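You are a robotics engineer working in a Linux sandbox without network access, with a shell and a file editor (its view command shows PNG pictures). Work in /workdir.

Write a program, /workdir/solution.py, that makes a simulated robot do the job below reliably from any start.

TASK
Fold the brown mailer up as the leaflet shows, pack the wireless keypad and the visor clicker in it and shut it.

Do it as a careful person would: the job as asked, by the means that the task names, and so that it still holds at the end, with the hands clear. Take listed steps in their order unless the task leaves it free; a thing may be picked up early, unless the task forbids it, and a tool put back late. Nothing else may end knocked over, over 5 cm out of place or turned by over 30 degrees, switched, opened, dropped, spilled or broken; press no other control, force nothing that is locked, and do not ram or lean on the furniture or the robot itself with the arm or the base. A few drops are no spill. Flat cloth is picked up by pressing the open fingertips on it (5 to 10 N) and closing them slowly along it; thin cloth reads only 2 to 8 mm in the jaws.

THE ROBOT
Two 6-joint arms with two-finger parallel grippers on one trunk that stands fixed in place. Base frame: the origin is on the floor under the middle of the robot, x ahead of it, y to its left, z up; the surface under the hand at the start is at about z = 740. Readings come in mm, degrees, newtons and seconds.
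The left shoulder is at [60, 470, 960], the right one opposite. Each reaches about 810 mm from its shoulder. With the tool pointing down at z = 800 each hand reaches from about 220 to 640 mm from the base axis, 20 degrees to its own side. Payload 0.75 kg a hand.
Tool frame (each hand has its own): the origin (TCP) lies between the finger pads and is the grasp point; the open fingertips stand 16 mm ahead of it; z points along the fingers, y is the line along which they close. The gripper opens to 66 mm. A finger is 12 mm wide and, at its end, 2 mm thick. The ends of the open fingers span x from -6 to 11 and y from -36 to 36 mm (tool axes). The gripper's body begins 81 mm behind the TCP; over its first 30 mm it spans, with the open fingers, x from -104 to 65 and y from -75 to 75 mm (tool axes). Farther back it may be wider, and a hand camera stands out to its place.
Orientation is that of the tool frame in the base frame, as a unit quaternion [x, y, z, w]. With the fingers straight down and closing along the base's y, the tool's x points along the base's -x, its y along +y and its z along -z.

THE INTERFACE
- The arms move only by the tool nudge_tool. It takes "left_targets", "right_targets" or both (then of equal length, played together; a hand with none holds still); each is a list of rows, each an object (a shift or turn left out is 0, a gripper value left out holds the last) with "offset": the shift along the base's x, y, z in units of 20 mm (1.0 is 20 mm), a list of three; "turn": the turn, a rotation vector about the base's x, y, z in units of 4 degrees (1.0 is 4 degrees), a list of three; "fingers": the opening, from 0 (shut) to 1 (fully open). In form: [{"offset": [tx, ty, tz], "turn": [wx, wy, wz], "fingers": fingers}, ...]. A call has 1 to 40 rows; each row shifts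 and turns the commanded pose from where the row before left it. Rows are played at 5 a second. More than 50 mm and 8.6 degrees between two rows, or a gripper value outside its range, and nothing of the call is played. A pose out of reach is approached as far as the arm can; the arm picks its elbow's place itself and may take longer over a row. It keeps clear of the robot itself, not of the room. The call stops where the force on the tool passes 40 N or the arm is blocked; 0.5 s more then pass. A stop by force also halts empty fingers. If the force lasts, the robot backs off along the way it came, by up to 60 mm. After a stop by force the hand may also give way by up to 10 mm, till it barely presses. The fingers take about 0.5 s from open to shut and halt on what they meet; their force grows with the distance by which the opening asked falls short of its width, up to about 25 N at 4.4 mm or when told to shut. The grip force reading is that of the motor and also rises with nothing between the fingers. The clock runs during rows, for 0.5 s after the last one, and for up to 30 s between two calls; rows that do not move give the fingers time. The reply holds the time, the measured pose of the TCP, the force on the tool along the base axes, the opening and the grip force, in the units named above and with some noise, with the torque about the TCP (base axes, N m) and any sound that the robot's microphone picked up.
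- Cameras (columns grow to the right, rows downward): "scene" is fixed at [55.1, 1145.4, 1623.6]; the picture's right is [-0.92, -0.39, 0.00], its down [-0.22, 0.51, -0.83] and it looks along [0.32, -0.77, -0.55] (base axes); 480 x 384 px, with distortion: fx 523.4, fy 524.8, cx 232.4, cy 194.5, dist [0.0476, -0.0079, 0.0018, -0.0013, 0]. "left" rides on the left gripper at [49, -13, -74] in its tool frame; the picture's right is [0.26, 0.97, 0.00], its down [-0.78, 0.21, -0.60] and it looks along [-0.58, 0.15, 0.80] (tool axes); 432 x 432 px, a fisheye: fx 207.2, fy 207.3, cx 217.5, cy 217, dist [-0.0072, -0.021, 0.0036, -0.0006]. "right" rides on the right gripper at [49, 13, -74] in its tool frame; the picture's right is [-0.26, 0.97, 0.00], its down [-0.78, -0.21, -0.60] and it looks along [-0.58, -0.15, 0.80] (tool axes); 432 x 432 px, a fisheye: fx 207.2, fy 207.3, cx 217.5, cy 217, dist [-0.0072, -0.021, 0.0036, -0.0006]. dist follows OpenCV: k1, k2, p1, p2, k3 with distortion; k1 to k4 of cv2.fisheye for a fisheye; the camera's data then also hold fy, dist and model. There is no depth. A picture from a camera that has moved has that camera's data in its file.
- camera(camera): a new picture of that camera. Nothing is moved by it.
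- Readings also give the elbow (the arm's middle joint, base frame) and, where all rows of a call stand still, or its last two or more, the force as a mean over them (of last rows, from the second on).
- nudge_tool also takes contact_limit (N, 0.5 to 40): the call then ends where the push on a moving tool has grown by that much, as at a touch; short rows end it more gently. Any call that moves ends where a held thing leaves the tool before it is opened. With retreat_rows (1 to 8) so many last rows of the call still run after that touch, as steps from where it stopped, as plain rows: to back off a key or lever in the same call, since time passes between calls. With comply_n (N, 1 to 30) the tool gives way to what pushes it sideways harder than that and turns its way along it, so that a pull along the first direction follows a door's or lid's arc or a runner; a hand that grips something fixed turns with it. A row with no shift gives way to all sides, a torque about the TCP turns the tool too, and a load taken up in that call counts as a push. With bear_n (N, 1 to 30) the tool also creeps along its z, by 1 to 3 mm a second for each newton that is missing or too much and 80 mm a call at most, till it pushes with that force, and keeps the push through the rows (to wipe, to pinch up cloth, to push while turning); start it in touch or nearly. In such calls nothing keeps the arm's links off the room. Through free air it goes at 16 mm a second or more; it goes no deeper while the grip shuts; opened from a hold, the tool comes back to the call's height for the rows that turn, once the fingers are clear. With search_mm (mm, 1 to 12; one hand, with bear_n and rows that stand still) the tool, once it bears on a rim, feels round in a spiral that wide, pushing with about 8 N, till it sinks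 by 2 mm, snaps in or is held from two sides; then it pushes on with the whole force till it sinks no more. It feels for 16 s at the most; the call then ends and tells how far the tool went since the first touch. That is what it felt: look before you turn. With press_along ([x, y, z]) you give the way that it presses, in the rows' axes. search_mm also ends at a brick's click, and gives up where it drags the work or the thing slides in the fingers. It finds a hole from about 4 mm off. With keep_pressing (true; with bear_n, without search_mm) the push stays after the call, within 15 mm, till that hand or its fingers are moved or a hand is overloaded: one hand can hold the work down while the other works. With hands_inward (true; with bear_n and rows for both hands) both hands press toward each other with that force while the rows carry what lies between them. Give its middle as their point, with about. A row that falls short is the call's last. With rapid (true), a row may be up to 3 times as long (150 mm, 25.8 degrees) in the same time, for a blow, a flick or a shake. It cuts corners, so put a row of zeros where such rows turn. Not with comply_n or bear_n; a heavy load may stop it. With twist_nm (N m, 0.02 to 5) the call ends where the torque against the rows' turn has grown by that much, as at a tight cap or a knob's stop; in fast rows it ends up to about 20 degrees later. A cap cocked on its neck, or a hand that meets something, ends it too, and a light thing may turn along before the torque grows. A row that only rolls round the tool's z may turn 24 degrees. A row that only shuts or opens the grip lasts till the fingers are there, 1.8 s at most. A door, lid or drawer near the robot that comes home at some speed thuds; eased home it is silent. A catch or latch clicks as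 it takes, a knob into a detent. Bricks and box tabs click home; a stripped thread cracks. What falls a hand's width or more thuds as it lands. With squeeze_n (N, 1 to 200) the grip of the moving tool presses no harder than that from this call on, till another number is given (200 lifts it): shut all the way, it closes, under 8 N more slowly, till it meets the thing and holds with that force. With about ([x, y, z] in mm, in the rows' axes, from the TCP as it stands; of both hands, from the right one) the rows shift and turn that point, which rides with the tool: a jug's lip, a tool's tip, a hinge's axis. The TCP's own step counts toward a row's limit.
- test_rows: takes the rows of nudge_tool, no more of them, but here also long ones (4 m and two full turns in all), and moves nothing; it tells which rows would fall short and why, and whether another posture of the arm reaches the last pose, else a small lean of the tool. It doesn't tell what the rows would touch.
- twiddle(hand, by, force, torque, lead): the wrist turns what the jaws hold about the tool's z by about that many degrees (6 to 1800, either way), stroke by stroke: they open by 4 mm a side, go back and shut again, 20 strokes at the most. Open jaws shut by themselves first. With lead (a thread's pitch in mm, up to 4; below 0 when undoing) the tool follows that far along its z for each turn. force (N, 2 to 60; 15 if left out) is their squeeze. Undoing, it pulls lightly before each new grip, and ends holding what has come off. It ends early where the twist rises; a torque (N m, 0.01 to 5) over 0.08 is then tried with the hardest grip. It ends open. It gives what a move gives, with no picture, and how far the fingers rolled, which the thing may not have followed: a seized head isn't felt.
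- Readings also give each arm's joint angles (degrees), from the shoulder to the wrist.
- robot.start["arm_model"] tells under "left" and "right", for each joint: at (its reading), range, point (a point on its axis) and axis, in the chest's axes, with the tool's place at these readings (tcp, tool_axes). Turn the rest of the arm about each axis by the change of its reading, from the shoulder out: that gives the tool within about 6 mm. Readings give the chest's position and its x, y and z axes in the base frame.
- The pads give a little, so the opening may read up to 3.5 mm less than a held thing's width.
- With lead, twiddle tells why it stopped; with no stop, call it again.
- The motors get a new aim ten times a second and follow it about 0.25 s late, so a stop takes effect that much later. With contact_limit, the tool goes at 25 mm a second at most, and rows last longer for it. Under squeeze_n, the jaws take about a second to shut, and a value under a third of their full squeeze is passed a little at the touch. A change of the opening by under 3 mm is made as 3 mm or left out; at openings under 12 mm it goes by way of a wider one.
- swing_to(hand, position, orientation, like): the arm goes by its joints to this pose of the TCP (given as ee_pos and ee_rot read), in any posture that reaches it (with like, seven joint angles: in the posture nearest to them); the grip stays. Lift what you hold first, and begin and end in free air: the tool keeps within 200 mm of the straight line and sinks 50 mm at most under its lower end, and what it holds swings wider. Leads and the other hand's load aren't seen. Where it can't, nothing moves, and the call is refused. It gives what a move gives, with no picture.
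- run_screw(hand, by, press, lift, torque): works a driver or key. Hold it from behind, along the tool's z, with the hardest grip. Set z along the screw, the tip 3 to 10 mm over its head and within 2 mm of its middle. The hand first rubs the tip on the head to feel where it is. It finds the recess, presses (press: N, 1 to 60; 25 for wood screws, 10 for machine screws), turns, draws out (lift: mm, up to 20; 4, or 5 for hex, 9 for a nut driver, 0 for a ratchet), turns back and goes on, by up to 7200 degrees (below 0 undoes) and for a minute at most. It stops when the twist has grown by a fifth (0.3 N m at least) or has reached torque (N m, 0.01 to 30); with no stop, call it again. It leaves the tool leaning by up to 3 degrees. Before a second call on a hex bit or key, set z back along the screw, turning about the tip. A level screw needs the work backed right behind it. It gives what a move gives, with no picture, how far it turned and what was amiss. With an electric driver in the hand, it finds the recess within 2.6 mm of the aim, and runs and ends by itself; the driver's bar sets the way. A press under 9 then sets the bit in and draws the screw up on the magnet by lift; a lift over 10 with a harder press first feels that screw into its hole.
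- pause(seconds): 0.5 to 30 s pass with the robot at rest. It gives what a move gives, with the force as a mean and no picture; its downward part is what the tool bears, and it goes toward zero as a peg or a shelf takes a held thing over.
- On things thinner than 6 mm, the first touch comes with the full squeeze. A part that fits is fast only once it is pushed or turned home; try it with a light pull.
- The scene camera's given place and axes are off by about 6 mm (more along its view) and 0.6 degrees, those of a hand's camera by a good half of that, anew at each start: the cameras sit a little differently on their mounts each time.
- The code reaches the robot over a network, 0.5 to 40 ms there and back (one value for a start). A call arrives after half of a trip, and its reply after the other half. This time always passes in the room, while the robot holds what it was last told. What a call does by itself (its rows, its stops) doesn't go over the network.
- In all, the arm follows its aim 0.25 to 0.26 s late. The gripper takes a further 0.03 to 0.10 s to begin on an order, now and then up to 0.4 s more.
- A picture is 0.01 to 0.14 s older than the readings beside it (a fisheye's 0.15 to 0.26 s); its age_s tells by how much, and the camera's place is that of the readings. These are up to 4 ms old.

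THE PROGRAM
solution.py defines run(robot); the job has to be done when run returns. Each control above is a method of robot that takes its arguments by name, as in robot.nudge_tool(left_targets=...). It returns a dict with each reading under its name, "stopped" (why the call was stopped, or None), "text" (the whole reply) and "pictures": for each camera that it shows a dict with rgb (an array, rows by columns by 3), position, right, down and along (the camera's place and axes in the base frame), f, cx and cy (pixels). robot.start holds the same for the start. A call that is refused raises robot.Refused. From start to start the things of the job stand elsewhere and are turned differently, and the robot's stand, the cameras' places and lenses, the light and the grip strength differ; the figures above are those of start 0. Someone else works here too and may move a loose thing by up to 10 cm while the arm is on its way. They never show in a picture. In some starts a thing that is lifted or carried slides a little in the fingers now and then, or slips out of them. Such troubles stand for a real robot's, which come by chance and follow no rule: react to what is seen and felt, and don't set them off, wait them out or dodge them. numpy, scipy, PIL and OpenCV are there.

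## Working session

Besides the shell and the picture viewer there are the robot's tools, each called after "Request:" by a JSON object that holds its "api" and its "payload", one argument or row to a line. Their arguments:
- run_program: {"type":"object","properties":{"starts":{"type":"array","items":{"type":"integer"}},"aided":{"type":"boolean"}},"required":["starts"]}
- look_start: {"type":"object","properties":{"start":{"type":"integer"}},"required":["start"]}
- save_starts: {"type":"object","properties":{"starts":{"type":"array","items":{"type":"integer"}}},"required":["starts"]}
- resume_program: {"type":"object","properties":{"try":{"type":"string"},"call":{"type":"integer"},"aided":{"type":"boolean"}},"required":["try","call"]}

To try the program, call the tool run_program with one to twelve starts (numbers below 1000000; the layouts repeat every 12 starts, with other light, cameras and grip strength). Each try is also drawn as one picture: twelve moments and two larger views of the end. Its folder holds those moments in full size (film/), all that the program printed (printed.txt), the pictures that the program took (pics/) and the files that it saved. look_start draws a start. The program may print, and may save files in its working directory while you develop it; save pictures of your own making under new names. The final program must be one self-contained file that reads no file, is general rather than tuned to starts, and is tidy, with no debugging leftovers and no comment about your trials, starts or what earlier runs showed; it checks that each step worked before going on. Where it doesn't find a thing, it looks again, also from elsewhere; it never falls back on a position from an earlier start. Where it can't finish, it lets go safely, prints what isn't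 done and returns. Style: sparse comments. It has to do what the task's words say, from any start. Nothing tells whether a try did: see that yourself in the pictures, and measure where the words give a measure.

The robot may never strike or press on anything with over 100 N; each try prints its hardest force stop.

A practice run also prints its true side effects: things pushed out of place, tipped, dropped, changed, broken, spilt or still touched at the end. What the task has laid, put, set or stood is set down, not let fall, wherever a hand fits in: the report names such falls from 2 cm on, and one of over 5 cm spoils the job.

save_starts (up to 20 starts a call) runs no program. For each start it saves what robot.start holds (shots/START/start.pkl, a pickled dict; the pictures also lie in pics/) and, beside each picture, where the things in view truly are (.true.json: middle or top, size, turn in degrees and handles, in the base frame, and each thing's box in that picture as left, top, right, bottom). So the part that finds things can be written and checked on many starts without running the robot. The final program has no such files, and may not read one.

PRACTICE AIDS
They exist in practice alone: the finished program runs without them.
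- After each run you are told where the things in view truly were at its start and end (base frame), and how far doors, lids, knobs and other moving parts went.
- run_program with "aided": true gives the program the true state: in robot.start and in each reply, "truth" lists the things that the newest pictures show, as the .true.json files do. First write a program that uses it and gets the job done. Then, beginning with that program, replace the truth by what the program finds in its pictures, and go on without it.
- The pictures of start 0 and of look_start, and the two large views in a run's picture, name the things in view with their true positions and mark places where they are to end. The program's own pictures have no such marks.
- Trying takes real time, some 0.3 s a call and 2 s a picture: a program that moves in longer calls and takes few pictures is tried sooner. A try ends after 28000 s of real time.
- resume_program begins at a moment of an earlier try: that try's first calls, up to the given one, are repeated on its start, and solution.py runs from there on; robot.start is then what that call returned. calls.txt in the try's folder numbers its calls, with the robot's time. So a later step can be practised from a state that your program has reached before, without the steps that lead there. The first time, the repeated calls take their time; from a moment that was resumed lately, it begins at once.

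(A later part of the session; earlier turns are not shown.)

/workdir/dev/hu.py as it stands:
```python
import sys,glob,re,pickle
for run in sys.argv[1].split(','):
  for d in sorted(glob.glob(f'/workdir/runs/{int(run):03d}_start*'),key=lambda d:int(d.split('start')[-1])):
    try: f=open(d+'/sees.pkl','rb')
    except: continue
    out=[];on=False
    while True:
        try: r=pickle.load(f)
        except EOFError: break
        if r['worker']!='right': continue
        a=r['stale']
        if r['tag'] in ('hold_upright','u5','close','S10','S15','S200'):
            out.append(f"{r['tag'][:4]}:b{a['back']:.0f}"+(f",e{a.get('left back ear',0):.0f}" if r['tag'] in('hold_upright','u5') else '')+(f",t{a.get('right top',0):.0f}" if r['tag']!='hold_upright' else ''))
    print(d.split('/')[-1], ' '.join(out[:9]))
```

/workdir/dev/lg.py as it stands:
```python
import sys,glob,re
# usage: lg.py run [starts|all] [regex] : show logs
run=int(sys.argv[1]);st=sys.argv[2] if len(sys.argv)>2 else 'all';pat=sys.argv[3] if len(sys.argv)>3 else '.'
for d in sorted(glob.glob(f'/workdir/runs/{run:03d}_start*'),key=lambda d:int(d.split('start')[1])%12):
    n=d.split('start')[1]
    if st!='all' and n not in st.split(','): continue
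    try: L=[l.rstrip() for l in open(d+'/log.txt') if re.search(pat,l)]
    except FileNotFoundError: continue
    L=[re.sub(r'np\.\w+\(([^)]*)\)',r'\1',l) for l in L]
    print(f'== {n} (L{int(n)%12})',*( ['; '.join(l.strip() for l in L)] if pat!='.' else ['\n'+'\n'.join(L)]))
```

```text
done, t 1807 cpu 109 stops 5 retries 0

start 126: the program ran to its end; ended at 2004 s after 1252 calls; force stops 0; side effects: none; picture: runs/080_start126/film.png
truly, at the start (base frame, mm): brown mailer middle [331.0, 96.0, 741.0], turned -111.0 degrees; wireless keypad middle [470.0, -185.0, 749.0], turned 13.0 degrees; brown mailer inside top [334.0, 94.0, 743.0], turned -111.0 degrees; visor clicker middle [436.0, 369.0, 748.0], turned 82.0 degrees; brown mailer right back ear middle [371.0, -38.0, 741.0], turned to 0.0 degrees (shut 90.0, open 0.0); brown mailer right outer wall middle [288.0, -15.0, 741.0], turned to -0.0 degrees (shut 90.0, open 0.0); brown mailer right wall top middle [275.0, -47.0, 741.0], turned to 0.0 degrees (shut 90.0, open 0.0); brown mailer right inner wall middle [263.0, -78.0, 741.0], turned to 0.0 degrees (shut 90.0, open 0.0); brown mailer right lid wing middle [456.0, -60.0, 741.0], turned to 0.0 degrees (shut 90.0, open 0.0); brown mailer back wall middle [412.0, 64.0, 741.0], turned to -0.0 degrees (shut 90.0, open 0.0); brown mailer right front ear middle [211.0, 24.0, 741.0], turned to -0.0 degrees (shut 90.0, open 0.0); brown mailer lid middle [492.0, 33.0, 741.0], turned to -0.0 degrees (shut 90.0, open 0.0); brown mailer left inner wall middle [398.0, 269.0, 741.0], turned to 0.0 degrees (shut 90.0, open 0.0); brown mailer left wall top middle [386.0, 238.0, 741.0], turned to 0.0 degrees (shut 90.0, open 0.0);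 brown mailer front wall middle [250.0, 127.0, 741.0], turned to 0.0 degrees (shut 90.0, open 0.0); brown mailer left outer wall middle [374.0, 206.0, 741.0], turned to -0.0 degrees (shut 90.0, open 0.0)
truly, at the end (base frame, mm): brown mailer right wall top middle [332.0, -93.0, 802.0], turned to 92.1 degrees (shut 90.0, open 0.0); brown mailer left wall top middle [333.0, 77.0, 802.0], turned to 93.7 degrees (shut 90.0, open 0.0); brown mailer right outer wall middle [332.0, -97.0, 772.0], turned to 89.6 degrees (shut 90.0, open 0.0); brown mailer left outer wall middle [333.0, 80.0, 772.0], turned to 89.6 degrees (shut 90.0, open 0.0); brown mailer right lid wing middle [332.0, -85.0, 778.0], turned to 89.0 degrees (shut 90.0, open 0.0); brown mailer right inner wall middle [332.0, -89.0, 772.0], turned to 87.2 degrees (shut 90.0, open 0.0); brown mailer left lid wing middle [333.0, 69.0, 778.0], turned to 89.0 degrees (shut 90.0, open 0.0); brown mailer left inner wall middle [333.0, 73.0, 772.0], turned to 85.6 degrees (shut 90.0, open 0.0); brown mailer lid middle [333.0, -8.0, 800.0], turned to 91.2 degrees (shut 90.0, open 0.0); brown mailer front wall middle [275.0, -8.0, 772.0], turned to 89.2 degrees (shut 90.0, open 0.0); mailer leaflet middle [654.0, 465.0, 873.0], turned -90.0 degrees
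truly, parts that move: brown mailer right back ear turns from 90 (shut) to 0 (open) degrees: 0 at the start, -0.3 to 140.3 on the way, 89.5 at the end; brown mailer right outer wall turns from 90 (shut) to 0 (open) degrees: -0 at the start, -0.8 to 90.4 on the way, 89.6 at the end; brown mailer right wall top turns from 90 (shut) to 0 (open) degrees: 0 at the start, 0 to 98.3 on the way, 92.1 at the end; brown mailer right inner wall turns from 90 (shut) to 0 (open) degrees: 0 at the start, -0.1 to 110.6 on the way, 87.2 at the end; brown mailer right lid wing turns from 90 (shut) to 0 (open) degrees: 0 at the start, -7.2 to 149.4 on the way, 89 at the end; brown mailer back wall turns from 90 (shut) to 0 (open) degrees: -0 at the start, -0 to 130.4 on the way, 91.2 at the end; brown mailer right front ear turns from 90 (shut) to 0 (open) degrees: -0 at the start, -71.8 to 148.6 on the way, 89.5 at the end; brown mailer lid turns from 90 (shut) to 0 (open) degrees: -0 at the start, -3.5 to 91.2 on the way, 91.2 at the end
done, t 2004 cpu 117 stops 5 retries 1

start 127: the program ran to its end; ended at 1793 s after 1048 calls; force stops 0; side effects: none; picture: runs/080_start127/film.png
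truly, at the start (base frame, mm): brown mailer middle [315.0, 5.0, 741.0], turned -84.0 degrees; wireless keypad middle [530.0, -281.0, 749.0], turned -144.0 degrees; brown mailer inside top [319.0, 5.0, 743.0], turned -84.0 degrees; visor clicker middle [429.0, 254.0, 748.0], turned 108.0 degrees; brown mailer left outer wall middle [303.0, 123.0, 741.0], turned to -0.0 degrees (shut 90.0, open 0.0); brown mailer left back ear middle [389.0, 122.0, 741.0], turned to 0.0 degrees (shut 90.0, open 0.0); brown mailer left wall top middle [300.0, 157.0, 741.0], turned to 0.0 degrees (shut 90.0, open 0.0); brown mailer left inner wall middle [296.0, 190.0, 741.0], turned to 0.0 degrees (shut 90.0, open 0.0); brown mailer left front ear middle [219.0, 105.0, 741.0], turned to -0.0 degrees (shut 90.0, open 0.0); brown mailer back wall middle [401.0, 13.0, 741.0], turned to -0.0 degrees (shut 90.0, open 0.0); brown mailer left lid wing middle [477.0, 121.0, 741.0], turned to 0.0 degrees (shut 90.0, open 0.0); brown mailer front wall middle [228.0, -4.0, 741.0], turned to 0.0 degrees (shut 90.0, open 0.0); brown mailer lid middle [486.0, 22.0, 741.0], turned to -0.0 degrees (shut 90.0, open 0.0); brown mailer right back ear middle [411.0, -96.0, 741.0], turned to 0.0 degrees (shut 90.0, open 0.0); brown mailer right outer wall middle [327.0, -114.0, 741.0], turned to -0.0 degrees (shut 90.0, open 0.0); brown mailer tuck flap middle [568.0, 30.0, 741.0], turned to -0.0 degrees (shut 90.0, open 0.0)
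truly, at the end (base frame, mm): brown mailer right wall top middle [339.0, -92.0, 802.0], turned to 92.2 degrees (shut 90.0, open 0.0); brown mailer left wall top middle [340.0, 79.0, 802.0], turned to 93.0 degrees (shut 90.0, open 0.0); brown mailer right outer wall middle [339.0, -95.0, 772.0], turned to 89.6 degrees (shut 90.0, open 0.0); brown mailer left outer wall middle [340.0, 82.0, 772.0], turned to 89.6 degrees (shut 90.0, open 0.0); brown mailer right lid wing middle [339.0, -84.0, 778.0], turned to 89.0 degrees (shut 90.0, open 0.0); brown mailer left lid wing middle [340.0, 71.0, 778.0], turned to 89.0 degrees (shut 90.0, open 0.0); brown mailer right inner wall middle [339.0, -88.0, 772.0], turned to 87.1 degrees (shut 90.0, open 0.0); brown mailer left inner wall middle [340.0, 75.0, 772.0], turned to 86.3 degrees (shut 90.0, open 0.0); brown mailer lid middle [339.0, -6.0, 800.0], turned to 91.2 degrees (shut 90.0, open 0.0); brown mailer front wall middle [282.0, -6.0, 772.0], turned to 89.2 degrees (shut 90.0, open 0.0); mailer leaflet middle [659.0, 360.0, 873.0], turned -89.0 degrees
truly, parts that move: brown mailer left outer wall turns from 90 (shut) to 0 (open) degrees: -0 at the start, -0.1 to 90.4 on the way, 89.6 at the end; brown mailer left back ear turns from 90 (shut) to 0 (open) degrees: 0 at the start, -0.2 to 140.2 on the way, 89.5 at the end; brown mailer left wall top turns from 90 (shut) to 0 (open) degrees: 0 at the start, -1.5 to 99.5 on the way, 93 at the end; brown mailer left inner wall turns from 90 (shut) to 0 (open) degrees: 0 at the start, -0.1 to 106.9 on the way, 86.3 at the end; brown mailer left front ear turns from 90 (shut) to 0 (open) degrees: -0 at the start, -73.1 to 142.8 on the way, 89.5 at the end; brown mailer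 back wall turns from 90 (shut) to 0 (open) degrees: -0 at the start, -0 to 134.2 on the way, 91.2 at the end; brown mailer left lid wing turns from 90 (shut) to 0 (open) degrees: 0 at the start, 0 to 146.4 on the way, 89 at the end; brown mailer front wall turns from 90 (shut) to 0 (open) degrees: 0 at the start, 0 to 159.4 on the way, 89.2 at the end
done, t 1793 cpu 116 stops 1 retries 0

start 128: the program ran to its end; ended at 1880 s after 1152 calls; force stops 0; side effects: none; picture: runs/080_start128/film.png
truly, at the start (base frame, mm): brown mailer middle [326.0, 230.0, 741.0], turned -111.0 degrees; wireless keypad middle [424.0, -112.0, 749.0], turned -139.0 degrees; brown mailer inside top [330.0, 228.0, 743.0], turned -111.0 degrees; visor clicker middle [478.0, 489.0, 748.0], turned -10.0 degrees; brown mailer right inner wall middle [260.0, 56.0, 741.0], turned to 0.0 degrees (shut 90.0, open 0.0); brown mailer right wall top middle [272.0, 87.0, 741.0], turned to 0.0 degrees (shut 90.0, open 0.0); brown mailer right outer wall middle [284.0, 118.0, 741.0], turned to -0.0 degrees (shut 90.0, open 0.0); brown mailer right back ear middle [367.0, 96.0, 741.0], turned to 0.0 degrees (shut 90.0, open 0.0); brown mailer right front ear middle [207.0, 157.0, 741.0], turned to -0.0 degrees (shut 90.0, open 0.0); brown mailer right lid wing middle [453.0, 75.0, 741.0], turned to 0.0 degrees (shut 90.0, open 0.0); brown mailer back wall middle [408.0, 198.0, 741.0], turned to -0.0 degrees (shut 90.0, open 0.0); brown mailer left wall top middle [381.0, 372.0, 741.0], turned to 0.0 degrees (shut 90.0, open 0.0); brown mailer left outer wall middle [369.0, 341.0, 741.0], turned to -0.0 degrees (shut 90.0, open 0.0); brown mailer left front ear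 middle [286.0, 363.0, 741.0], turned to -0.0 degrees (shut 90.0, open 0.0); brown mailer left inner wall middle [393.0, 403.0, 741.0], turned to 0.0 degrees (shut 90.0, open 0.0); brown mailer front wall middle [245.0, 261.0, 741.0], turned to 0.0 degrees (shut 90.0, open 0.0)
truly, at the end (base frame, mm): brown mailer right wall top middle [340.0, -92.0, 802.0], turned to 91.3 degrees (shut 90.0, open 0.0); brown mailer left wall top middle [343.0, 78.0, 802.0], turned to 93.1 degrees (shut 90.0, open 0.0); brown mailer right outer wall middle [340.0, -96.0, 772.0], turned to 89.6 degrees (shut 90.0, open 0.0); brown mailer left outer wall middle [343.0, 81.0, 772.0], turned to 89.6 degrees (shut 90.0, open 0.0); brown mailer right lid wing middle [341.0, -84.0, 778.0], turned to 89.0 degrees (shut 90.0, open 0.0); brown mailer left lid wing middle [343.0, 70.0, 778.0], turned to 89.0 degrees (shut 90.0, open 0.0); brown mailer right inner wall middle [340.0, -88.0, 772.0], turned to 88.0 degrees (shut 90.0, open 0.0); brown mailer left inner wall middle [342.0, 74.0, 772.0], turned to 86.2 degrees (shut 90.0, open 0.0); brown mailer lid middle [342.0, -7.0, 800.0], turned to 91.2 degrees (shut 90.0, open 0.0); brown mailer front wall middle [284.0, -6.0, 772.0], turned to 89.2 degrees (shut 90.0, open 0.0)
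truly, parts that move: brown mailer right inner wall turns from 90 (shut) to 0 (open) degrees: 0 at the start, -0.1 to 109.3 on the way, 88 at the end; brown mailer right wall top turns from 90 (shut) to 0 (open) degrees: 0 at the start, -0.2 to 98.5 on the way, 91.3 at the end; brown mailer right outer wall turns from 90 (shut) to 0 (open) degrees: -0 at the start, -0.1 to 90.5 on the way, 89.6 at the end; brown mailer right back ear turns from 90 (shut) to 0 (open) degrees: 0 at the start, 0 to 143.2 on the way, 89.5 at the end; brown mailer right front ear turns from 90 (shut) to 0 (open) degrees: -0 at the start, -74.4 to 144 on the way, 89.5 at the end; brown mailer right lid wing turns from 90 (shut) to 0 (open) degrees: 0 at the start, -8.3 to 146.9 on the way, 89 at the end; brown mailer back wall turns from 90 (shut) to 0 (open) degrees: -0 at the start, -0 to 132.6 on the way, 91.2 at the end; brown mailer left wall top turns from 90 (shut) to 0 (open) degrees: 0 at the start, 0 to 99.4 on the way, 93.1 at the end
done, t 1880 cpu 111 stops 2 retries 1

start 129: the program ran to its end; ended at 1950 s after 1178 calls; force stops 0; side effects: none; picture: runs/080_start129/film.png
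truly, at the start (base frame, mm): brown mailer middle [309.0, 34.0, 741.0], turned -94.0 degrees; wireless keypad middle [499.0, -308.0, 749.0], turned -143.0 degrees; brown mailer inside top [313.0, 33.0, 743.0], turned -94.0 degrees; visor clicker middle [303.0, 350.0, 748.0], turned 119.0 degrees; brown mailer right back ear middle [386.0, -83.0, 741.0], turned to 0.0 degrees (shut 90.0, open 0.0); brown mailer right outer wall middle [300.0, -85.0, 741.0], turned to -0.0 degrees (shut 90.0, open 0.0); brown mailer right wall top middle [298.0, -119.0, 741.0], turned to 0.0 degrees (shut 90.0, open 0.0); brown mailer right inner wall middle [295.0, -152.0, 741.0], turned to 0.0 degrees (shut 90.0, open 0.0); brown mailer back wall middle [396.0, 27.0, 741.0], turned to -0.0 degrees (shut 90.0, open 0.0); brown mailer right front ear middle [216.0, -69.0, 741.0], turned to -0.0 degrees (shut 90.0, open 0.0); brown mailer right lid wing middle [474.0, -79.0, 741.0], turned to 0.0 degrees (shut 90.0, open 0.0); brown mailer left inner wall middle [324.0, 219.0, 741.0], turned to 0.0 degrees (shut 90.0, open 0.0); brown mailer left wall top middle [321.0, 186.0, 741.0], turned to 0.0 degrees (shut 90.0, open 0.0); brown mailer left back ear middle [403.0, 137.0, 741.0], turned to 0.0 degrees (shut 90.0, open 0.0); brown mailer left outer wall middle [319.0, 152.0, 741.0], turned to -0.0 degrees (shut 90.0, open 0.0); brown mailer lid middle [481.0, 20.0, 741.0], turned to -0.0 degrees (shut 90.0, open 0.0)
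truly, at the end (base frame, mm): brown mailer left wall top middle [343.0, 80.0, 802.0], turned to 93.0 degrees (shut 90.0, open 0.0); brown mailer right wall top middle [340.0, -91.0, 802.0], turned to 93.1 degrees (shut 90.0, open 0.0); brown mailer left outer wall middle [343.0, 83.0, 772.0], turned to 89.6 degrees (shut 90.0, open 0.0); brown mailer left lid wing middle [344.0, 72.0, 778.0], turned to 89.0 degrees (shut 90.0, open 0.0); brown mailer left inner wall middle [343.0, 76.0, 772.0], turned to 86.3 degrees (shut 90.0, open 0.0); brown mailer right outer wall middle [340.0, -94.0, 772.0], turned to 89.6 degrees (shut 90.0, open 0.0); brown mailer right lid wing middle [341.0, -83.0, 778.0], turned to 89.0 degrees (shut 90.0, open 0.0); brown mailer right inner wall middle [340.0, -87.0, 772.0], turned to 86.2 degrees (shut 90.0, open 0.0); brown mailer lid middle [342.0, -5.0, 800.0], turned to 91.5 degrees (shut 90.0, open 0.0); brown mailer front wall middle [285.0, -4.0, 772.0], turned to 89.4 degrees (shut 90.0, open 0.0); brown mailer back wall middle [398.0, -6.0, 772.0], turned to 90.9 degrees (shut 90.0, open 0.0); mailer leaflet middle [654.0, 365.0, 873.0], turned -90.0 degrees
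truly, parts that move: brown mailer right back ear turns from 90 (shut) to 0 (open) degrees: 0 at the start, 0 to 142.5 on the way, 89.5 at the end; brown mailer right outer wall turns from 90 (shut) to 0 (open) degrees: -0 at the start, -0.3 to 90.4 on the way, 89.6 at the end; brown mailer right wall top turns from 90 (shut) to 0 (open) degrees: 0 at the start, -0.7 to 98.2 on the way, 93.1 at the end; brown mailer right inner wall turns from 90 (shut) to 0 (open) degrees: 0 at the start, -0.1 to 109 on the way, 86.2 at the end; brown mailer back wall turns from 90 (shut) to 0 (open) degrees: -0 at the start, -0 to 133.4 on the way, 90.9 at the end; brown mailer right front ear turns from 90 (shut) to 0 (open) degrees: -0 at the start, -73 to 142 on the way, 89.5 at the end; brown mailer right lid wing turns from 90 (shut) to 0 (open) degrees: 0 at the start, -7.9 to 146.5 on the way, 89 at the end; brown mailer left inner wall turns from 90 (shut) to 0 (open) degrees: 0 at the start, -0.1 to 111.5 on the way, 86.3 at the end
done, t 1950 cpu 122 stops 1 retries 1

start 130: the program ran to its end; ended at 2059 s after 1271 calls; force stops 0; side effects: none; picture: runs/080_start130/film.png
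truly, at the start (base frame, mm): brown mailer middle [442.0, -8.0, 741.0], turned -145.0 degrees; wireless keypad middle [355.0, -295.0, 749.0], turned -79.0 degrees; brown mailer inside top [444.0, -11.0, 743.0], turned -145.0 degrees; visor clicker middle [677.0, 215.0, 748.0], turned -93.0 degrees; brown mailer right back ear middle [402.0, -141.0, 741.0], turned to 0.0 degrees (shut 90.0, open 0.0); brown mailer right lid wing middle [461.0, -206.0, 741.0], turned to 0.0 degrees (shut 90.0, open 0.0); brown mailer right wall top middle [317.0, -96.0, 741.0], turned to 0.0 degrees (shut 90.0, open 0.0); brown mailer right inner wall middle [290.0, -116.0, 741.0], turned to 0.0 degrees (shut 90.0, open 0.0); brown mailer right outer wall middle [345.0, -77.0, 741.0], turned to -0.0 degrees (shut 90.0, open 0.0); brown mailer back wall middle [492.0, -79.0, 741.0], turned to -0.0 degrees (shut 90.0, open 0.0); brown mailer lid middle [542.0, -148.0, 741.0], turned to -0.0 degrees (shut 90.0, open 0.0); brown mailer right front ear middle [303.0, -2.0, 741.0], turned to -0.0 degrees (shut 90.0, open 0.0); brown mailer tuck flap middle [589.0, -215.0, 741.0], turned to -0.0 degrees (shut 90.0, open 0.0); brown mailer front wall middle [392.0, 63.0, 741.0], turned to 0.0 degrees (shut 90.0, open 0.0); brown mailer left lid wing middle [623.0, -91.0, 741.0], turned to 0.0 degrees (shut 90.0, open 0.0); brown mailer left back ear middle [581.0, -14.0, 741.0], turned to 0.0 degrees (shut 90.0, open 0.0)
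truly, at the end (base frame, mm): brown mailer right wall top middle [399.0, -123.0, 802.0], turned to 92.6 degrees (shut 90.0, open 0.0); brown mailer left wall top middle [397.0, 48.0, 802.0], turned to 93.0 degrees (shut 90.0, open 0.0); brown mailer right outer wall middle [399.0, -126.0, 772.0], turned to 89.6 degrees (shut 90.0, open 0.0); brown mailer right lid wing middle [400.0, -115.0, 778.0], turned to 89.0 degrees (shut 90.0, open 0.0); brown mailer left outer wall middle [397.0, 51.0, 772.0], turned to 89.6 degrees (shut 90.0, open 0.0); brown mailer right inner wall middle [399.0, -119.0, 772.0], turned to 86.7 degrees (shut 90.0, open 0.0); brown mailer left lid wing middle [398.0, 40.0, 778.0], turned to 89.0 degrees (shut 90.0, open 0.0); brown mailer left inner wall middle [397.0, 44.0, 772.0], turned to 86.3 degrees (shut 90.0, open 0.0); brown mailer lid middle [398.0, -38.0, 800.0], turned to 91.2 degrees (shut 90.0, open 0.0); brown mailer front wall middle [341.0, -38.0, 772.0], turned to 89.2 degrees (shut 90.0, open 0.0)
truly, parts that move: brown mailer right back ear turns from 90 (shut) to 0 (open) degrees: 0 at the start, -0.2 to 145.7 on the way, 89.5 at the end; brown mailer right lid wing turns from 90 (shut) to 0 (open) degrees: 0 at the start, -7.8 to 151.5 on the way, 89 at the end; brown mailer right wall top turns from 90 (shut) to 0 (open) degrees: 0 at the start, 0 to 99 on the way, 92.6 at the end; brown mailer right inner wall turns from 90 (shut) to 0 (open) degrees: 0 at the start, -0.1 to 107.2 on the way, 86.7 at the end; brown mailer right outer wall turns from 90 (shut) to 0 (open) degrees: -0 at the start, -0.1 to 90.4 on the way, 89.6 at the end; brown mailer back wall turns from 90 (shut) to 0 (open) degrees: -0 at the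 start, -0 to 133 on the way, 91.2 at the end; brown mailer lid turns from 90 (shut) to 0 (open) degrees: -0 at the start, -3.9 to 91.2 on the way, 91.2 at the end; brown mailer right front ear turns from 90 (shut) to 0 (open) degrees: -0 at the start, -72.8 to 145.7 on the way, 89.5 at the end
done, t 2059 cpu 122 stops 3 retries 0

start 131: the program ran to its end; ended at 1781 s after 1017 calls; force stops 0; side effects: none; picture: runs/080_start131/film.png
truly, at the start (base frame, mm): brown mailer middle [240.0, 119.0, 741.0], turned -88.0 degrees; wireless keypad middle [450.0, -162.0, 749.0], turned 43.0 degrees; brown mailer inside top [244.0, 119.0, 743.0], turned -88.0 degrees; visor clicker middle [347.0, 335.0, 748.0], turned 41.0 degrees; brown mailer left back ear middle [321.0, 232.0, 742.0], turned to 0.0 degrees (shut 90.0, open 0.0); brown mailer left inner wall middle [233.0, 305.0, 742.0], turned to 0.0 degrees (shut 90.0, open 0.0); brown mailer left wall top middle [234.0, 272.0, 742.0], turned to -0.0 degrees (shut 90.0, open 0.0); brown mailer left outer wall middle [235.0, 238.0, 742.0], turned to 0.0 degrees (shut 90.0, open 0.0); brown mailer left lid wing middle [409.0, 225.0, 742.0], turned to 0.0 degrees (shut 90.0, open 0.0); mailer leaflet middle [554.0, 415.0, 873.0], turned -90.0 degrees; brown mailer back wall middle [327.0, 123.0, 741.0], turned to 0.0 degrees (shut 90.0, open 0.0); brown mailer left front ear middle [150.0, 226.0, 741.0], turned to -0.0 degrees (shut 90.0, open 0.0); brown mailer lid middle [412.0, 126.0, 742.0], turned to 0.0 degrees (shut 90.0, open 0.0); brown mailer right wall top middle [246.0, -33.0, 742.0], turned to -0.0 degrees (shut 90.0, open 0.0); brown mailer right inner wall middle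 [247.0, -67.0, 742.0], turned to 0.0 degrees (shut 90.0, open 0.0); brown mailer right outer wall middle [245.0, 0.0, 742.0], turned to 0.0 degrees (shut 90.0, open 0.0)
truly, at the end (base frame, mm): brown mailer left wall top middle [318.0, 54.0, 802.0], turned to 93.2 degrees (shut 90.0, open 0.0); brown mailer right wall top middle [321.0, -116.0, 802.0], turned to 93.0 degrees (shut 90.0, open 0.0); brown mailer left outer wall middle [317.0, 58.0, 772.0], turned to 89.6 degrees (shut 90.0, open 0.0); brown mailer right outer wall middle [321.0, -119.0, 772.0], turned to 89.6 degrees (shut 90.0, open 0.0); brown mailer left lid wing middle [318.0, 47.0, 778.0], turned to 89.0 degrees (shut 90.0, open 0.0); brown mailer left inner wall middle [318.0, 51.0, 772.0], turned to 86.1 degrees (shut 90.0, open 0.0); brown mailer right lid wing middle [321.0, -108.0, 778.0], turned to 89.0 degrees (shut 90.0, open 0.0); brown mailer right inner wall middle [321.0, -112.0, 772.0], turned to 86.3 degrees (shut 90.0, open 0.0); brown mailer lid middle [319.0, -31.0, 800.0], turned to 91.2 degrees (shut 90.0, open 0.0); brown mailer front wall middle [262.0, -32.0, 772.0], turned to 89.2 degrees (shut 90.0, open 0.0); mailer leaflet middle [554.0, 415.0, 873.0], turned -90.0 degrees
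truly, parts that move: brown mailer left back ear turns from 90 (shut) to 0 (open) degrees: 0 at the start, 0 to 140.2 on the way, 89.5 at the end; brown mailer left inner wall turns from 90 (shut) to 0 (open) degrees: 0 at the start, -0.1 to 111.7 on the way, 86.1 at the end; brown mailer left wall top turns from 90 (shut) to 0 (open) degrees: -0 at the start, -0 to 99.2 on the way, 93.2 at the end; brown mailer left outer wall turns from 90 (shut) to 0 (open) degrees: 0 at the start, -0.1 to 90.4 on the way, 89.6 at the end; brown mailer left lid wing turns from 90 (shut) to 0 (open) degrees: 0 at the start, -0.1 to 149.7 on the way, 89 at the end; brown mailer back wall turns from 90 (shut) to 0 (open) degrees: 0 at the start, 0 to 131.9 on the way, 91.2 at the end; brown mailer left front ear turns from 90 (shut) to 0 (open) degrees: -0 at the start, -76.5 to 143.5 on the way, 89.5 at the end; brown mailer lid turns from 90 (shut) to 0 (open) degrees: 0 at the start, -5.2 to 91.3 on the way, 91.2 at the end
done, t 1781 cpu 117 stops 2 retries 0
```

```bash
cd /workdir; cp -r src /tmp/src_080; python3 dev/lg.py 80 all 'Trying|Looking again|stays where|ODD' | cut -c1-900; sed -n '/MARK 7/,$p' runs/080_start123/log.txt | cut -c1-200; python3 dev/hu.py 80
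```

```text
== 120 (L0) [492] ODD stopped in row 7 (right hand): the held thing left the tool; the commanded pose is now the measured one; [500] ODD heard: click, click; [700] ODD heard: click, click; [988] ODD stopped in row 2 (left hand): the held thing left the tool; the commanded pose is now the measured one
== 121 (L1) [503] ODD stopped in row 7 (right hand): the held thing left the tool; the commanded pose is now the measured one; [510] ODD heard: click, click; [694] ODD stopped in row 7 (left hand): the held thing left the tool; the commanded pose is now the measured one; [701] ODD heard: click, click
== 122 (L2) [511] ODD heard: click, click; [700] ODD stopped in row 33 (left hand): the held thing left the tool; the commanded pose is now the measured one; [712] ODD heard: click, click; [917] ODD the left wrist leant on something, up to 7 N; [922] ODD the left wrist leant on something, up to 5 N
== 123 (L3) [102] ODD stopped in row 17 (right hand): the force on the tool passed its limit at 40 N (the readings are from after the stop); the commanded pose is now the measured one; Trying to bring the mailer within reach: a hand is blocked; [500] ODD heard: click, click; [681] ODD heard: click, click; Trying to pack the clicker: the left hand does not feel what it is to press; Trying to pack the clicker: the left hand has no room; Trying to pack the clicker: the left hand has no room; Trying to pack the clicker: the left hand has no room; Trying to pack the clicker: the left hand has no room; Trying to pack the clicker: the left hand has no room
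== 124 (L4) [230] ODD stopped in row 4 (right hand): the held thing left the tool; the commanded pose is now the measured one; [513] ODD stopped in row 7 (right hand): the held thing left the tool; the commanded pose is now the measured one; [520] ODD heard: click, click; [690] ODD heard: click, click; stopped in row 7 (left hand): the held thing left the tool; the commanded pose is now the measured one; [972] ODD stopped in row 1 (left hand): the held thing left the tool; the commanded pose is now the measured one
== 125 (L5) [232] ODD stopped in row 4 (right hand): the held thing left the tool; the commanded pose is now the measured one; [238] ODD stopped in row 4 (right hand): the held thing left the tool; the commanded pose is now the measured one; [537] ODD stopped in row 7 (right hand): the held thing left the tool; the commanded pose is now the measured one; [539] ODD heard: click, click; [724] ODD stopped in row 7 (left hand): the held thing left the tool; the commanded pose is now the measured one; [731] ODD heard: click, click; [948] ODD the left wrist leant on something, up to 6 N; [1027] ODD stopped in row 2 (left hand): the held thing left the tool; the commanded pose is now the measured one
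== 126 (L6) Trying to raise the back wall: the back wall does not stay up; [312] ODD stopped in row 5 (right hand): the held thing left the tool; the commanded pose is now the measured one; [318] ODD stopped in row 3 (right hand): the held thing left the tool; the commanded pose is now the measured one; [682] ODD stopped in row 7 (right hand): the held thing left the tool; the commanded pose is now the measured one; [689] ODD heard: click, click; [915] ODD heard: click, click; [1203] ODD stopped in row 2 (left hand): the held thing left the tool; the commanded pose is now the measured one; [1207] ODD stopped in row 2 (left hand): the held thing left the tool; the commanded pose is now the measured one
== 127 (L7) [557] ODD heard: click, click; [737] ODD heard: click, click; [1003] ODD stopped in row 2 (left hand): the held thing left the tool; the commanded pose is now the measured one
== 128 (L8) Trying to roll the right side wall in: the right side wall does not lift; [640] ODD heard: click, click; [813] ODD stopped in row 34 (left hand): the held thing left the tool; the commanded pose is now the measured one; [825] ODD heard: click, click; [1104] ODD stopped in row 2 (left hand): the held thing left the tool; the commanded pose is now the measured one
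== 129 (L9) Trying to raise the back wall: the right arm cannot reach; [638] ODD stopped in row 7 (right hand): the held thing left the tool; the commanded pose is now the measured one; [645] ODD heard: click, click; [857] ODD heard: click, click; [1066] ODD the left wrist leant on something, up to 7 N; [1071] ODD the left wrist leant on something, up to 4 N
== 130 (L10) [333] ODD stopped in row 3 (right hand): the held thing left the tool; the commanded pose is now the measured one; [698] ODD heard: click, click; [923] ODD stopped in row 34 (left hand): the held thing left the tool; the commanded pose is now the measured one; [930] ODD heard: click, click; stopped in row 7 (left hand): the held thing left the tool; the commanded pose is now the measured one
== 131 (L11) [519] ODD heard: click, click; [699] ODD stopped in row 7 (left hand): the held thing left the tool; the commanded pose is now the measured one; [706] ODD heard: click, click; [972] ODD stopped in row 1 (right hand): the held thing left the tool; the commanded pose is now the measured one
MARK 7 call 719 t 1210 cpu 65
[742] move_to: box=347,-22,-89 front=90 Linner=86 Ltop=93 | saw  0.64  
MARK 8 call 742 t 1251 cpu 66
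draw clicker [-70.7  70.7   0. ]
item clicker [ 670.1  117.3 -145.1] 0.96
Trying to pack the clicker: the left hand does not feel what it is to press
   ^ at 761 ['pack', 'put_in', 'pick', 'draw_near', 'bear']
[764] failed:  | l tip [150.8 314.9  11.2] aim [152.1 311.2   8.7] F [-0.3  2.7  1.9] w 0.0
[770] recover:  | saw  0.66  
[778] recover:  | saw  0.69  
[782] see_inside:  | saw  0.66  
item clicker [ 440.6 -120.4   17.4] 0.39
[788] see_inside:  | saw  0.58  
item clicker [ 415.6 -118.7  -81.8] 0.47
[793] see_inside:  | saw  0.58  
item clicker [ 417.1 -113.6  -84.4] 0.45
[798] see_inside:  | saw  0.59  
item clicker [ 418.2 -125.2  -82.2] 0.45
item clicker [662.4  50.3 217.1] 0.95
Trying to pack the clicker: the left hand has no room
   ^ at 802 ['pack', 'put_in', 'pick', 'draw_near', 'choose']
[805] failed:  | l tip [189.9 244.7 145.7] aim [189.1 242.9 145.1] F [ 5.  -8.1  0.1] w 65.9
[811] recover:  | saw  0.66  
[818] recover:  | saw  0.68  
[822] see_inside:  | saw  0.66  
item clicker [437.9 -93.1  12.5] 0.39
[828] see_inside:  | saw  0.58  
item clicker [ 415.7 -113.8  -81.9] 0.46
[833] see_inside:  | saw  0.60  
item clicker [ 417.2 -112.5  -82.3] 0.46
[838] see_inside:  | saw  0.62  
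item clicker [ 417.2 -123.4  -82.3] 0.47
item clicker [ 662.    51.  -142.9] 0.96
  choose left (62, 25, -25) 6.9
draw clicker [-99.  99.   0.]
item clicker [604.2  52.8 300.4] 0.32
item clicker [ 661.9   50.9 -142.6] 0.96
item clicker [ 663.6   49.3 -142.7] 0.95
Trying to pack the clicker: the left hand has no room
   ^ at 865 ['pack', 'put_in', 'pick', 'draw_near', 'choose']
[868] failed:  | l tip [178.5 212.7  73.2] aim [177.3 211.9  74. ] F [ 1.1 -1.4 -1.4] w 65.7
[874] recover:  | saw  0.67  
[881] recover:  | saw  0.68  
[885] see_inside:  | saw  0.65  
item clicker [262.1 -84.5 -98.3] 0.38
[891] see_inside:  | saw  0.58  
item clicker [ 417.2 -120.9  -83.3] 0.46
[896] see_inside:  | saw  0.60  
item clicker [ 417.7 -113.   -81.1] 0.46
[901] see_inside:  | saw  0.60  
item clicker [ 417.8 -125.8  -83.5] 0.47
item clicker [ 661.    51.8 -143.1] 0.95
  choose left (54, 25, 0) 25.0
draw clicker [-99.  99.   0.]
item clicker [ 663.3   49.4 -143.6] 0.92
item clicker [ 663.4   50.1 -142.5] 0.96
Trying to pack the clicker: the left hand has no room
   ^ at 929 ['pack', 'put_in', 'pick', 'draw_near', 'choose']
[932] failed:  | l tip [178.2 212.1  75.5] aim [178.6 210.1  74. ] F [-3.5  5.7 -0.8] w 65.6
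[938] recover:  | saw  0.71  
[945] recover:  | saw  0.68  
[949] see_inside:  | saw  0.66  
item clicker [ 442.9 -129.8   17.1] 0.38
[955] see_inside:  | saw  0.56  
item clicker [ 415.6 -121.2  -83.8] 0.48
[960] see_inside:  | saw  0.58  
item clicker [ 417.2 -111.9  -80.8] 0.45
[965] see_inside:  | saw  0.59  
item clicker [ 417.9 -124.9  -82.5] 0.47
item clicker [ 661.3   51.5 -142.6] 0.96
  choose left (54, 25, 0) 25.0
draw clicker [-99.  99.   0.]
item clicker [ 662.6   50.4 -143.5] 0.92
item clicker [ 662.1   51.1 -143. ] 0.95
  choose left (62, 25, -25) 6.9
draw clicker [-99.  99.   0.]
item clicker [605.4  50.6 301.1] 0.33
item clicker [ 662.1   50.4 -142.8] 0.96
item clicker [ 663.5   49.9 -142.8] 0.95
Trying to pack the clicker: the left hand has no room
   ^ at 1015 ['pack', 'put_in', 'pick', 'draw_near', 'choose']
[1018] failed:  | l tip [180.  209.8  73.4] aim [178.2 211.   74. ] F [ 0.8 -1.4 -0.8] w 65.7
[1024] recover:  | saw  0.68  
[1031] recover:  | saw  0.69  
[1035] see_inside:  | saw  0.65  
item clicker [ 439.4 -119.    16.7] 0.39
[1041] see_inside:  | saw  0.58  
item clicker [ 415.8 -122.4  -83.6] 0.48
[1046] see_inside:  | saw  0.58  
item clicker [ 417.8 -115.   -84.1] 0.46
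[1051] see_inside:  | saw  0.61  
item clicker [ 416.1 -113.7  -79.7] 0.47
item clicker [ 661.9   50.6 -142.8] 0.96
  choose left (62, 25, -25) 6.9
draw clicker [-99.  99.   0.]
item clicker [604.6  52.6 299.4] 0.33
item clicker [ 661.9   50.5 -142.6] 0.96
item clicker [ 663.7   49.8 -142.7] 0.95
Trying to pack the clicker: the left hand has no room
   ^ at 1079 ['pack', 'put_in', 'pick', 'draw_near', 'choose']
[1082] failed:  | l tip [179.7 211.3  73.1] aim [177.4 211.5  74. ] F [ 2.4 -2.7 -0.6] w 66.0
FAILED step 9 pack the clicker at call 1082 t 1714
080_start120 hold:b89,e80 u5:b90,e73,t98 clos:b82,t68 S10:b86,t80
080_start121 hold:b90,e77 u5:b85,e75,t94 clos:b83,t78 S10:b87,t80
080_start122 hold:b92,e79 hold:b90,e77 u5:b88,e77,t99 clos:b85,t68 S10:b87,t80
080_start123 hold:b87,e83 u5:b86,e81,t98 clos:b86,t69 S10:b87,t80
080_start124 hold:b86,e84 u5:b89,e80,t99 clos:b89,t68 S10:b88,t81
080_start125 hold:b89,e83 u5:b91,e78,t98 clos:b91,t81
080_start126 hold:b92,e81 hold:b90,e80 hold:b86,e81 u5:b87,e78,t98 clos:b87,t69 S10:b87,t80
080_start127 hold:b88,e81 u5:b88,e78,t99 clos:b88,t68 S10:b88,t81
080_start128 hold:b89,e82 u5:b90,e73,t98 clos:b90,t71 S10:b90,t81
080_start129 hold:b92,e79 hold:b89,e79 u5:b90,e75,t98 clos:b90,t72 S10:b88,t80
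080_start130 hold:b90,e81 u5:b90,e77,t99 clos:b88,t73 S10:b88,t81
080_start131 hold:b88,e81 u5:b90,e77,t99 clos:b90,t69 S10:b91,t80
```

```bash
cd /workdir; sed -n '/^84[0-9] /,/^866 /p' runs/080_start123/forces.txt | cut -c1-200 | head -40; head -3 runs/080_start123/forces.txt; sed -n 1,75p dev/harness.py
```

```text
840 1368 nudge l [547.9 119.4 994.1] F [ 0.6 -1.8  3.1] 4 w 65.9 | [ 306.6 -260.6  969.7] F [-0.2 -0.8 -0.5] 1 w 65.8 look_from>travel>run>send>play
841 1370 nudge l [583.6 114.1 896.9] F [ 2.5 -1.9  3.1] 4 w 65.9 | [ 306.6 -260.6  969.7] F [-0.6  0.3  0.3] 1 w 65.8 look_from>travel>run>send>play
843 1376 nudge l [620.7 107.8 821.3] F [ 0.7 -0.5  2.4] 3 w 65.9 | [ 306.6 -260.6  969.8] F [ 0.4  0.  -0.5] 1 w 65.8 look_from>travel>run>send>play
845 1381 nudge l [582.9 118.4 894.9] F [ 0.7  0.5 -4. ] 4 w 65.9 | [ 306.6 -260.6  969.8] F [ 0.7  0.9 -0.1] 1 w 65.8 look_from>travel>run>send>play
847 1384 nudge l [583.  117.6 897.7] F [ 6.7 -2.8 -1.7] 7 w 0.0 | [ 306.6 -260.6  969.8] F [0.5 0.  0.8] 1 w 65.8 bear>reach>grip>send>play
848 1388 nudge l [641.5  71.2 806.7] F [-6.1  3.4  4.2] 8 w 0.0 | [ 306.6 -260.6  969.9] F [ 0.2 -0.3  0.3] 0 w 65.8 reach>travel>run>send>play
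849 1390 nudge l [640.7  72.  777.1] F [-8.7  5.1  4.8] 11 w 0.0 | [ 306.6 -260.6  969.9] F [-0.2  0.4 -0.2] 0 w 65.8 move>follow>run>send>play
850 1390 nudge l [642.9  70.9 776.4] F [-8.6  4.3  5.3] 11 w 0.0 | [ 306.6 -260.6  969.9] F [ 0.5 -0.2 -0.5] 1 w 65.8 bear>reach>settle>send>play
851 1391 nudge l [639.3  70.5 773.9] F [ 6.2 -2.5 -3.2] 7 w 0.0 | [ 306.6 -260.6  969.9] F [ 1.7 -0.3 -0.5] 2 w 65.8 bear>reach>settle>send>play
852 1392 nudge l [640.9  69.7 776.1] F [-5.4  2.5  0.6] 6 w 0.0 | [ 306.6 -260.6  969.9] F [ 0.9  0.2 -0.2] 1 w 65.8 bear>reach>settle>send>play
853 1393 nudge l [640.7  69.7 776. ] F [-2.5  1.8 -0.7] 3 w 0.0 | [ 306.6 -260.6  969.9] F [ 0.2  0.3 -0.3] 0 w 65.8 bear>reach>settle>send>play
854 1394 nudge l [641.8  69.1 772.2] F [-9.   4.7  5.9] 12 w 0.0 | [ 306.6 -260.6  969.9] F [-0.1 -0.1  0. ] 0 w 65.8 touch>follow>run>send>play
855 1394 nudge l [642.3  68.8 772.4] F [-5.2  1.6  5.1] 7 w 0.0 | [ 306.6 -260.7  969.9] F [-0.3  0.5  0.4] 1 w 65.8 touch>follow>run>send>play
856 1395 nudge l [642.5  68.7 772.1] F [-8.2  4.1  6.1] 11 w 0.0 | [ 306.6 -260.6  969.9] F [1.  0.2 0.2] 1 w 65.8 touch>follow>run>send>play
857 1396 nudge l [642.8  68.6 772. ] F [-5.8  2.7  5.6] 9 w 0.0 | [ 306.6 -260.6  969.9] F [ 0.5 -0.2 -0.7] 1 w 65.8 touch>follow>run>send>play
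858 1397 nudge l [642.9  68.6 771.8] F [-3.9  2.4  8.7] 10 w 0.0 | [ 306.6 -260.6  969.9] F [0.2 0.1 0.1] 0 w 65.8 draw_near>bear>press>send>play
859 1401 nudge l [545.6 166.  771.2] F [ 6.9 -2.9 -6.5] 10 w 0.0 | [ 306.6 -260.6  969.9] F [ 0.2  0.8 -0.1] 1 w 65.8 move>follow>run>send>play
860 1402 nudge l [546.9 165.3 773. ] F [-5.1  1.9  0.3] 5 w 0.0 | [ 306.6 -260.6  969.9] F [-0.2 -0.1  0.2] 0 w 65.8 draw_near>let_go>press>send>play
861 1404 nudge l [548.7 165.7 798.2] F [ 5.8 -2.3 -6. ] 9 w 0.0 | [ 306.6 -260.6  970. ] F [ 0.5  0.1 -0.2] 1 w 65.8 move>follow>run>send>play
862 1405 nudge l [547.4 166.  797.7] F [ 3.1 -2.7 -6.4] 8 w 65.7 | [ 306.6 -260.6  970. ] F [-0.6 -0.7  0.9] 1 w 65.8 put_in>pick>grip>send>play
863 1411 nudge l [559.3 160.4 829.2] F [-13.7  10.6   0.5] 17 w 65.7 | [ 306.6 -260.6  970. ] F [ 0.5 -0.5  0.2] 1 w 65.8 pick>travel>run>send>play
864 1412 nudge l [559.5 160.3 829.6] F [-1.4  1.1 -1.4] 2 w 65.7 | [ 306.6 -260.7  970. ] F [-0.7 -0.2 -0.3] 1 w 65.8 put_in>pick>settle>send>play
869 1414 nudge l [560.2 160.7 832.8] F [-8.9  6.1 -0.6] 11 w 65.7 | [ 306.6 -260.7  970. ] F [-0.1  0.2 -0.4] 0 w 65.8 recover>back_off>press>send>play
870 1415 nudge l [560.3 160.6 833.1] F [-8.1  5.9 -1.4] 10 w 65.7 | [ 306.6 -260.7  970. ] F [1.  0.  0.2] 1 w 65.8 recover>back_off>grip>send>play
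871 1417 nudge l [555.5 158.  873.6] F [-8.6  5.9  0.3] 10 w 65.7 | [ 306.6 -260.6  970. ] F [ 0.6  1.1 -1.2] 2 w 65.8 move>follow>run>send>play
875 1424 nudge l [300.9 215.9 961.4] F [ 5.9 -4.6 -0.2] 7 w 65.7 | [ 306.6 -260.6  970. ] F [ 0.   0.1 -0.4] 0 w 65.8 look_from>travel>run>send>play
876 1427 nudge l [267.7  72.8 983.6] F [-2.5  8.5 -2.5] 9 w 65.7 | [ 306.6 -260.7  970. ] F [-0.4 -0.1  0.8] 1 w 65.8 look_from>travel>run>send>play
878 1430 nudge l [300.8 214.8 960.5] F [ 6.1 -5.5 -0.6] 8 w 65.7 | [ 306.6 -260.6  970.1] F [ 0.1  1.2 -0.3] 1 w 65.8 look_from>travel>run>send>play
882 1433 nudge l [300.6 215.1 960.4] F [ 6.3 -3.9 -0.4] 7 w 65.7 | [ 306.6 -260.7  970.1] F [ 0.4 -0.4  0.1] 1 w 65.8 pack>see_inside>grip>send>play
887 1444 nudge l [342.9  17.6 867.5] F [ 0.1 -0.9  1.6] 2 w 65.7 | [ 306.6 -260.7  970.1] F [ 0.5 -0.3  0.6] 1 w 65.8 see_inside>travel>run>send>play
888 1444 nudge l [342.6  18.1 865.6] F [ 0.6 -1.3  2.2] 3 w 65.7 | [ 306.6 -260.7  970.1] F [-0.4 -0.2  0.3] 1 w 65.8 see_inside>travel>run>send>play
893 1447 nudge l [336.7  -5.3 874.8] F [-5.  11.5 -0.9] 13 w 65.7 | [ 306.6 -260.7  970.1] F [-1.2 -0.6  0.2] 1 w 65.8 see_inside>travel>run>send>play
898 1450 nudge l [337.7  44.  876. ] F [  4.5 -10.5  -0.8] 11 w 65.7 | [ 306.6 -260.6  970.1] F [-0.6  0.   0.4] 1 w 65.8 see_inside>travel>run>send>play
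903 1460 nudge l [548.5 119.7 993.4] F [ 2.3 -1.6  3.4] 4 w 65.7 | [ 306.6 -260.7  970.1] F [ 0.1 -0.1  0. ] 0 w 65.8 look_from>travel>run>send>play
904 1462 nudge l [584.3 117.1 897.5] F [-2.4  1.9  2.9] 4 w 65.7 | [ 306.6 -260.7  970.1] F [0.5 0.  0.4] 1 w 65.8 look_from>travel>run>send>play
906 1466 nudge l [622.  109.4 828. ] F [ 1.5 -0.4  2.4] 3 w 65.7 | [ 306.6 -260.7  970.1] F [ 0.1 -0.8  0.2] 1 w 65.8 look_from>travel>run>send>play
908 1469 nudge l [622.6 110.5 826.6] F [-0.1  0.1  2.7] 3 w 0.0 | [ 306.6 -260.7  970.1] F [-0.2  1.   0. ] 1 w 65.8 bear>reach>grip>send>play
909 1470 nudge l [641.   76.1 805. ] F [-10.9   5.5   4.4] 13 w 0.0 | [ 306.6 -260.7  970.1] F [-0.2  1.4  0.9] 2 w 65.8 reach>travel>run>send>play
910 1472 nudge l [642.6  75.4 776.2] F [-10.6   4.9   4.7] 13 w 0.0 | [ 306.6 -260.7  970.1] F [-0.9  0.2  0.3] 1 w 65.8 move>follow>run>send>play
911 1473 nudge l [642.6  74.2 774.4] F [ 3.  -0.3  1.2] 3 w 0.0 | [ 306.6 -260.7  970.1] F [-0.4 -0.5 -0.4] 1 w 65.8 bear>reach>settle>send>play
1 2 swing  [ 311.3  169.4 1077.8] F [ 4.7 -6.9  3.2] 9 w 66.0 | [ 399.4 -344.6 1015.4] F [ 0.2  0.5 -0.5] 1 w 66.0 run>play>attempt>survey>swing
2 2 swing  [ 310.9  169.7 1077.2] F [ 5.1 -6.5  3.9] 9 w 66.0 | [ 424.5 -335.4 1072. ] F [ 0.3 -0.1 -3.1] 3 w 66.0 run>play>attempt>survey>swing
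3 5 nudge lr [ 299.7  127.1 1090.8] F [-4.2  6.5 -4.8] 9 w 66.0 | [ 297.8 -128.2 1088.1] F [-4.  -6.6 -5. ] 9 w 66.0 survey>look_round>run>send>play
# ---- dev harness
import os, pickle, threading, time, sys, builtins, traceback
np.set_printoptions(precision=1, suppress=True, linewidth=200)
ODDS = 30
LOG = None
def print(*a, loud=False, **k):
    if LOG is None or loud: builtins.print(*a, **k)
    if LOG is not None: builtins.print(*a, file=LOG, flush=True, **k)
class Spy:
    """wraps the robot: watchdog, call count, truth, picture log"""
    def __init__(s, robot):
        s.r = robot; s.start = robot.start; s.Refused = robot.Refused; s.n = 0; s.truth = {}; s.t = time.time(); s.log = []; s.last = robot.start; s.odd = 0
        s.note(robot.start)
        def dog():
            while True:
                time.sleep(5)
                if time.time() - s.t > 400: builtins.print('WATCHDOG', flush=True); os._exit(3)
        threading.Thread(target=dog, daemon=True).start()
    def note(s, r):
        for t in r.get('truth', []) or []: s.truth[t['name'].replace('brown mailer ', '')] = dict(t, call=s.n)
    def __getattr__(s, name):
        def f(**kw):
            try: r = getattr(s.r, name)(**kw)
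            except s.Refused as e: print(f'  [{s.n}] REFUSED', str(e)[:200]); raise
            s.n += 1; s.t = time.time(); s.note(r); assert s.n < 6000
            if name != 'camera' and name != 'test_rows':
                s.last = r
                with open('forces.txt', 'a') as g: g.write(f"{s.n} {r['time']:.0f} {name[:5]} {''.join(h[0] for h in HANDS if h + '_targets' in kw)} " + ' | '.join(f"{np.array(r[h + '_ee_pos'])} F {np.array(r[h + '_ft_force'])} {norm(r[h + '_ft_force']):.0f} w {r[h + '_grip_width']}" for h in HANDS) + ' ' + '>'.join(f.name for f in traceback.extract_stack()[-6:-1]) + '\n')
                odd = [l for l in r['text'].split('\n') if l.split(':')[0].replace(' ', '_') not in KNOWN and 'joints allow' not in l and 'stops so far' not in l]
                if odd: print(f'  [{s.n}] ODD', '; '.join(odd)[:170]); s.odd += bool(r['stopped']); assert s.odd < ODDS, 'too odd'
            return r
        return f
    def M(s):
        m = s.truth['brown mailer']; return on_table(*m['centre'][:2], m['yaw'])
    def angles(s, since=-99):
        return {SHORT(k): t['now'] for k, t in s.truth.items() if 'now' in t and t['call'] > since}
    def brief(s):
        if 'brown mailer' not in s.truth: return ''
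        m = s.truth['brown mailer']
        now = {'box': f"{m['centre'][0]:.0f},{m['centre'][1]:.0f},{m['yaw']:.0f}", **{ABBR(SHORT(k)): round(t['now']) for k, t in sorted(s.truth.items()) if 'now' in t}}
        old = s.__dict__.get('shown', {}); s.shown = now
        return (f"TILT {m['tilt']} " if m.get('tilt') else '') + ' '.join(f'{k}={v}' for k, v in now.items() if v != old.get(k, 0))
def SHORT(k): return k.replace(' wall top', ' top').replace(' wall', '').replace('lid wing', 'wing').replace(' flap', '')
def ABBR(k): return k.replace('left ', 'L').replace('right ', 'R').replace('front ear', 'fe').replace('back ear', 'be')
KNOWN = {'time', 'chest_position', 'chest_axes', 'head_pan,_tilt'} | {h + '_' + k for h in HANDS for k in ('ee_pos', 'ee_rot', 'ft_force', 'moment', 'grip_width', 'finger_force', 'joint_angles', 'elbow', 'mean_force')}
def state(W, h, tip=TIP):
    a = W.hands[h]; Mi = inv(W.frame)
    return f"{h[0]} tip {at(Mi @ a.T, tip)} aim {at(Mi @ a.target, tip)} F {Mi[:3,:3] @ a.force} w {a.width}"
def caller(depth=2): return sys._getframe(depth).f_code.co_name
class Dev(Job):
    G = None; TRUE = False
    def keep(self, V, tag, **kw):
        R = self.hands.robot; aided = 'brown mailer' in R.truth
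        if self.G is None and aided: self.G = self.M @ inv(R.M())
        rec = dict(tag=tag, n=R.n, views=[(v.camera, v.n, v.T) for v in V], M=self.M, angles=dict(self.angles), worker=self.worker, true=R.angles(V[0].n - 1), stale=R.angles(), trueM=self.G @ R.M() if aided else None,
                   arms={h: (self.hands[h].q, self.hands[h].width, self.hands[h].error) for h in HANDS}, items={k: R.truth[k] for k in ('wireless keypad', 'visor clicker') if k in R.truth}, G=self.G, **kw)
        with open('sees.pkl', 'ab') as f: pickle.dump(rec, f)
        return rec
    def views(self, *a):
        V = super().views(*a); self.seen = V
        return V
    def failed(self, e):
        print('   ^ at', self.hands.robot.n, [f.name for f in traceback.extract_tb(e.__traceback__)][1:])
        self.fails = getattr(self, 'fails', 0) + 1; assert self.fails < 14, 'too many failures'
        self.snap('failed', ('left', 'right', 'scene'))
    def snap(self, tag, cams=None):
        H = self.hands; V = [H.look(c) for c in cams or (self.worker, 'scene')]
        for v in V:
            if v.camera == 'scene' and self.scene is not None: v.T = self.scene
        self.keep(V, tag, free=()); print(f'[{H.robot.n}] {tag}:', H.robot.brief(), '|', state(self, self.worker)); mark(self)
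    def see(self, *free, **kw):
        R = self.hands.robot; before = self.M, dict(self.angles); err = None
        try: super().see(*free, **kw)
        except Trouble as e:
            if 'to be seen' not in str(e): raise
```

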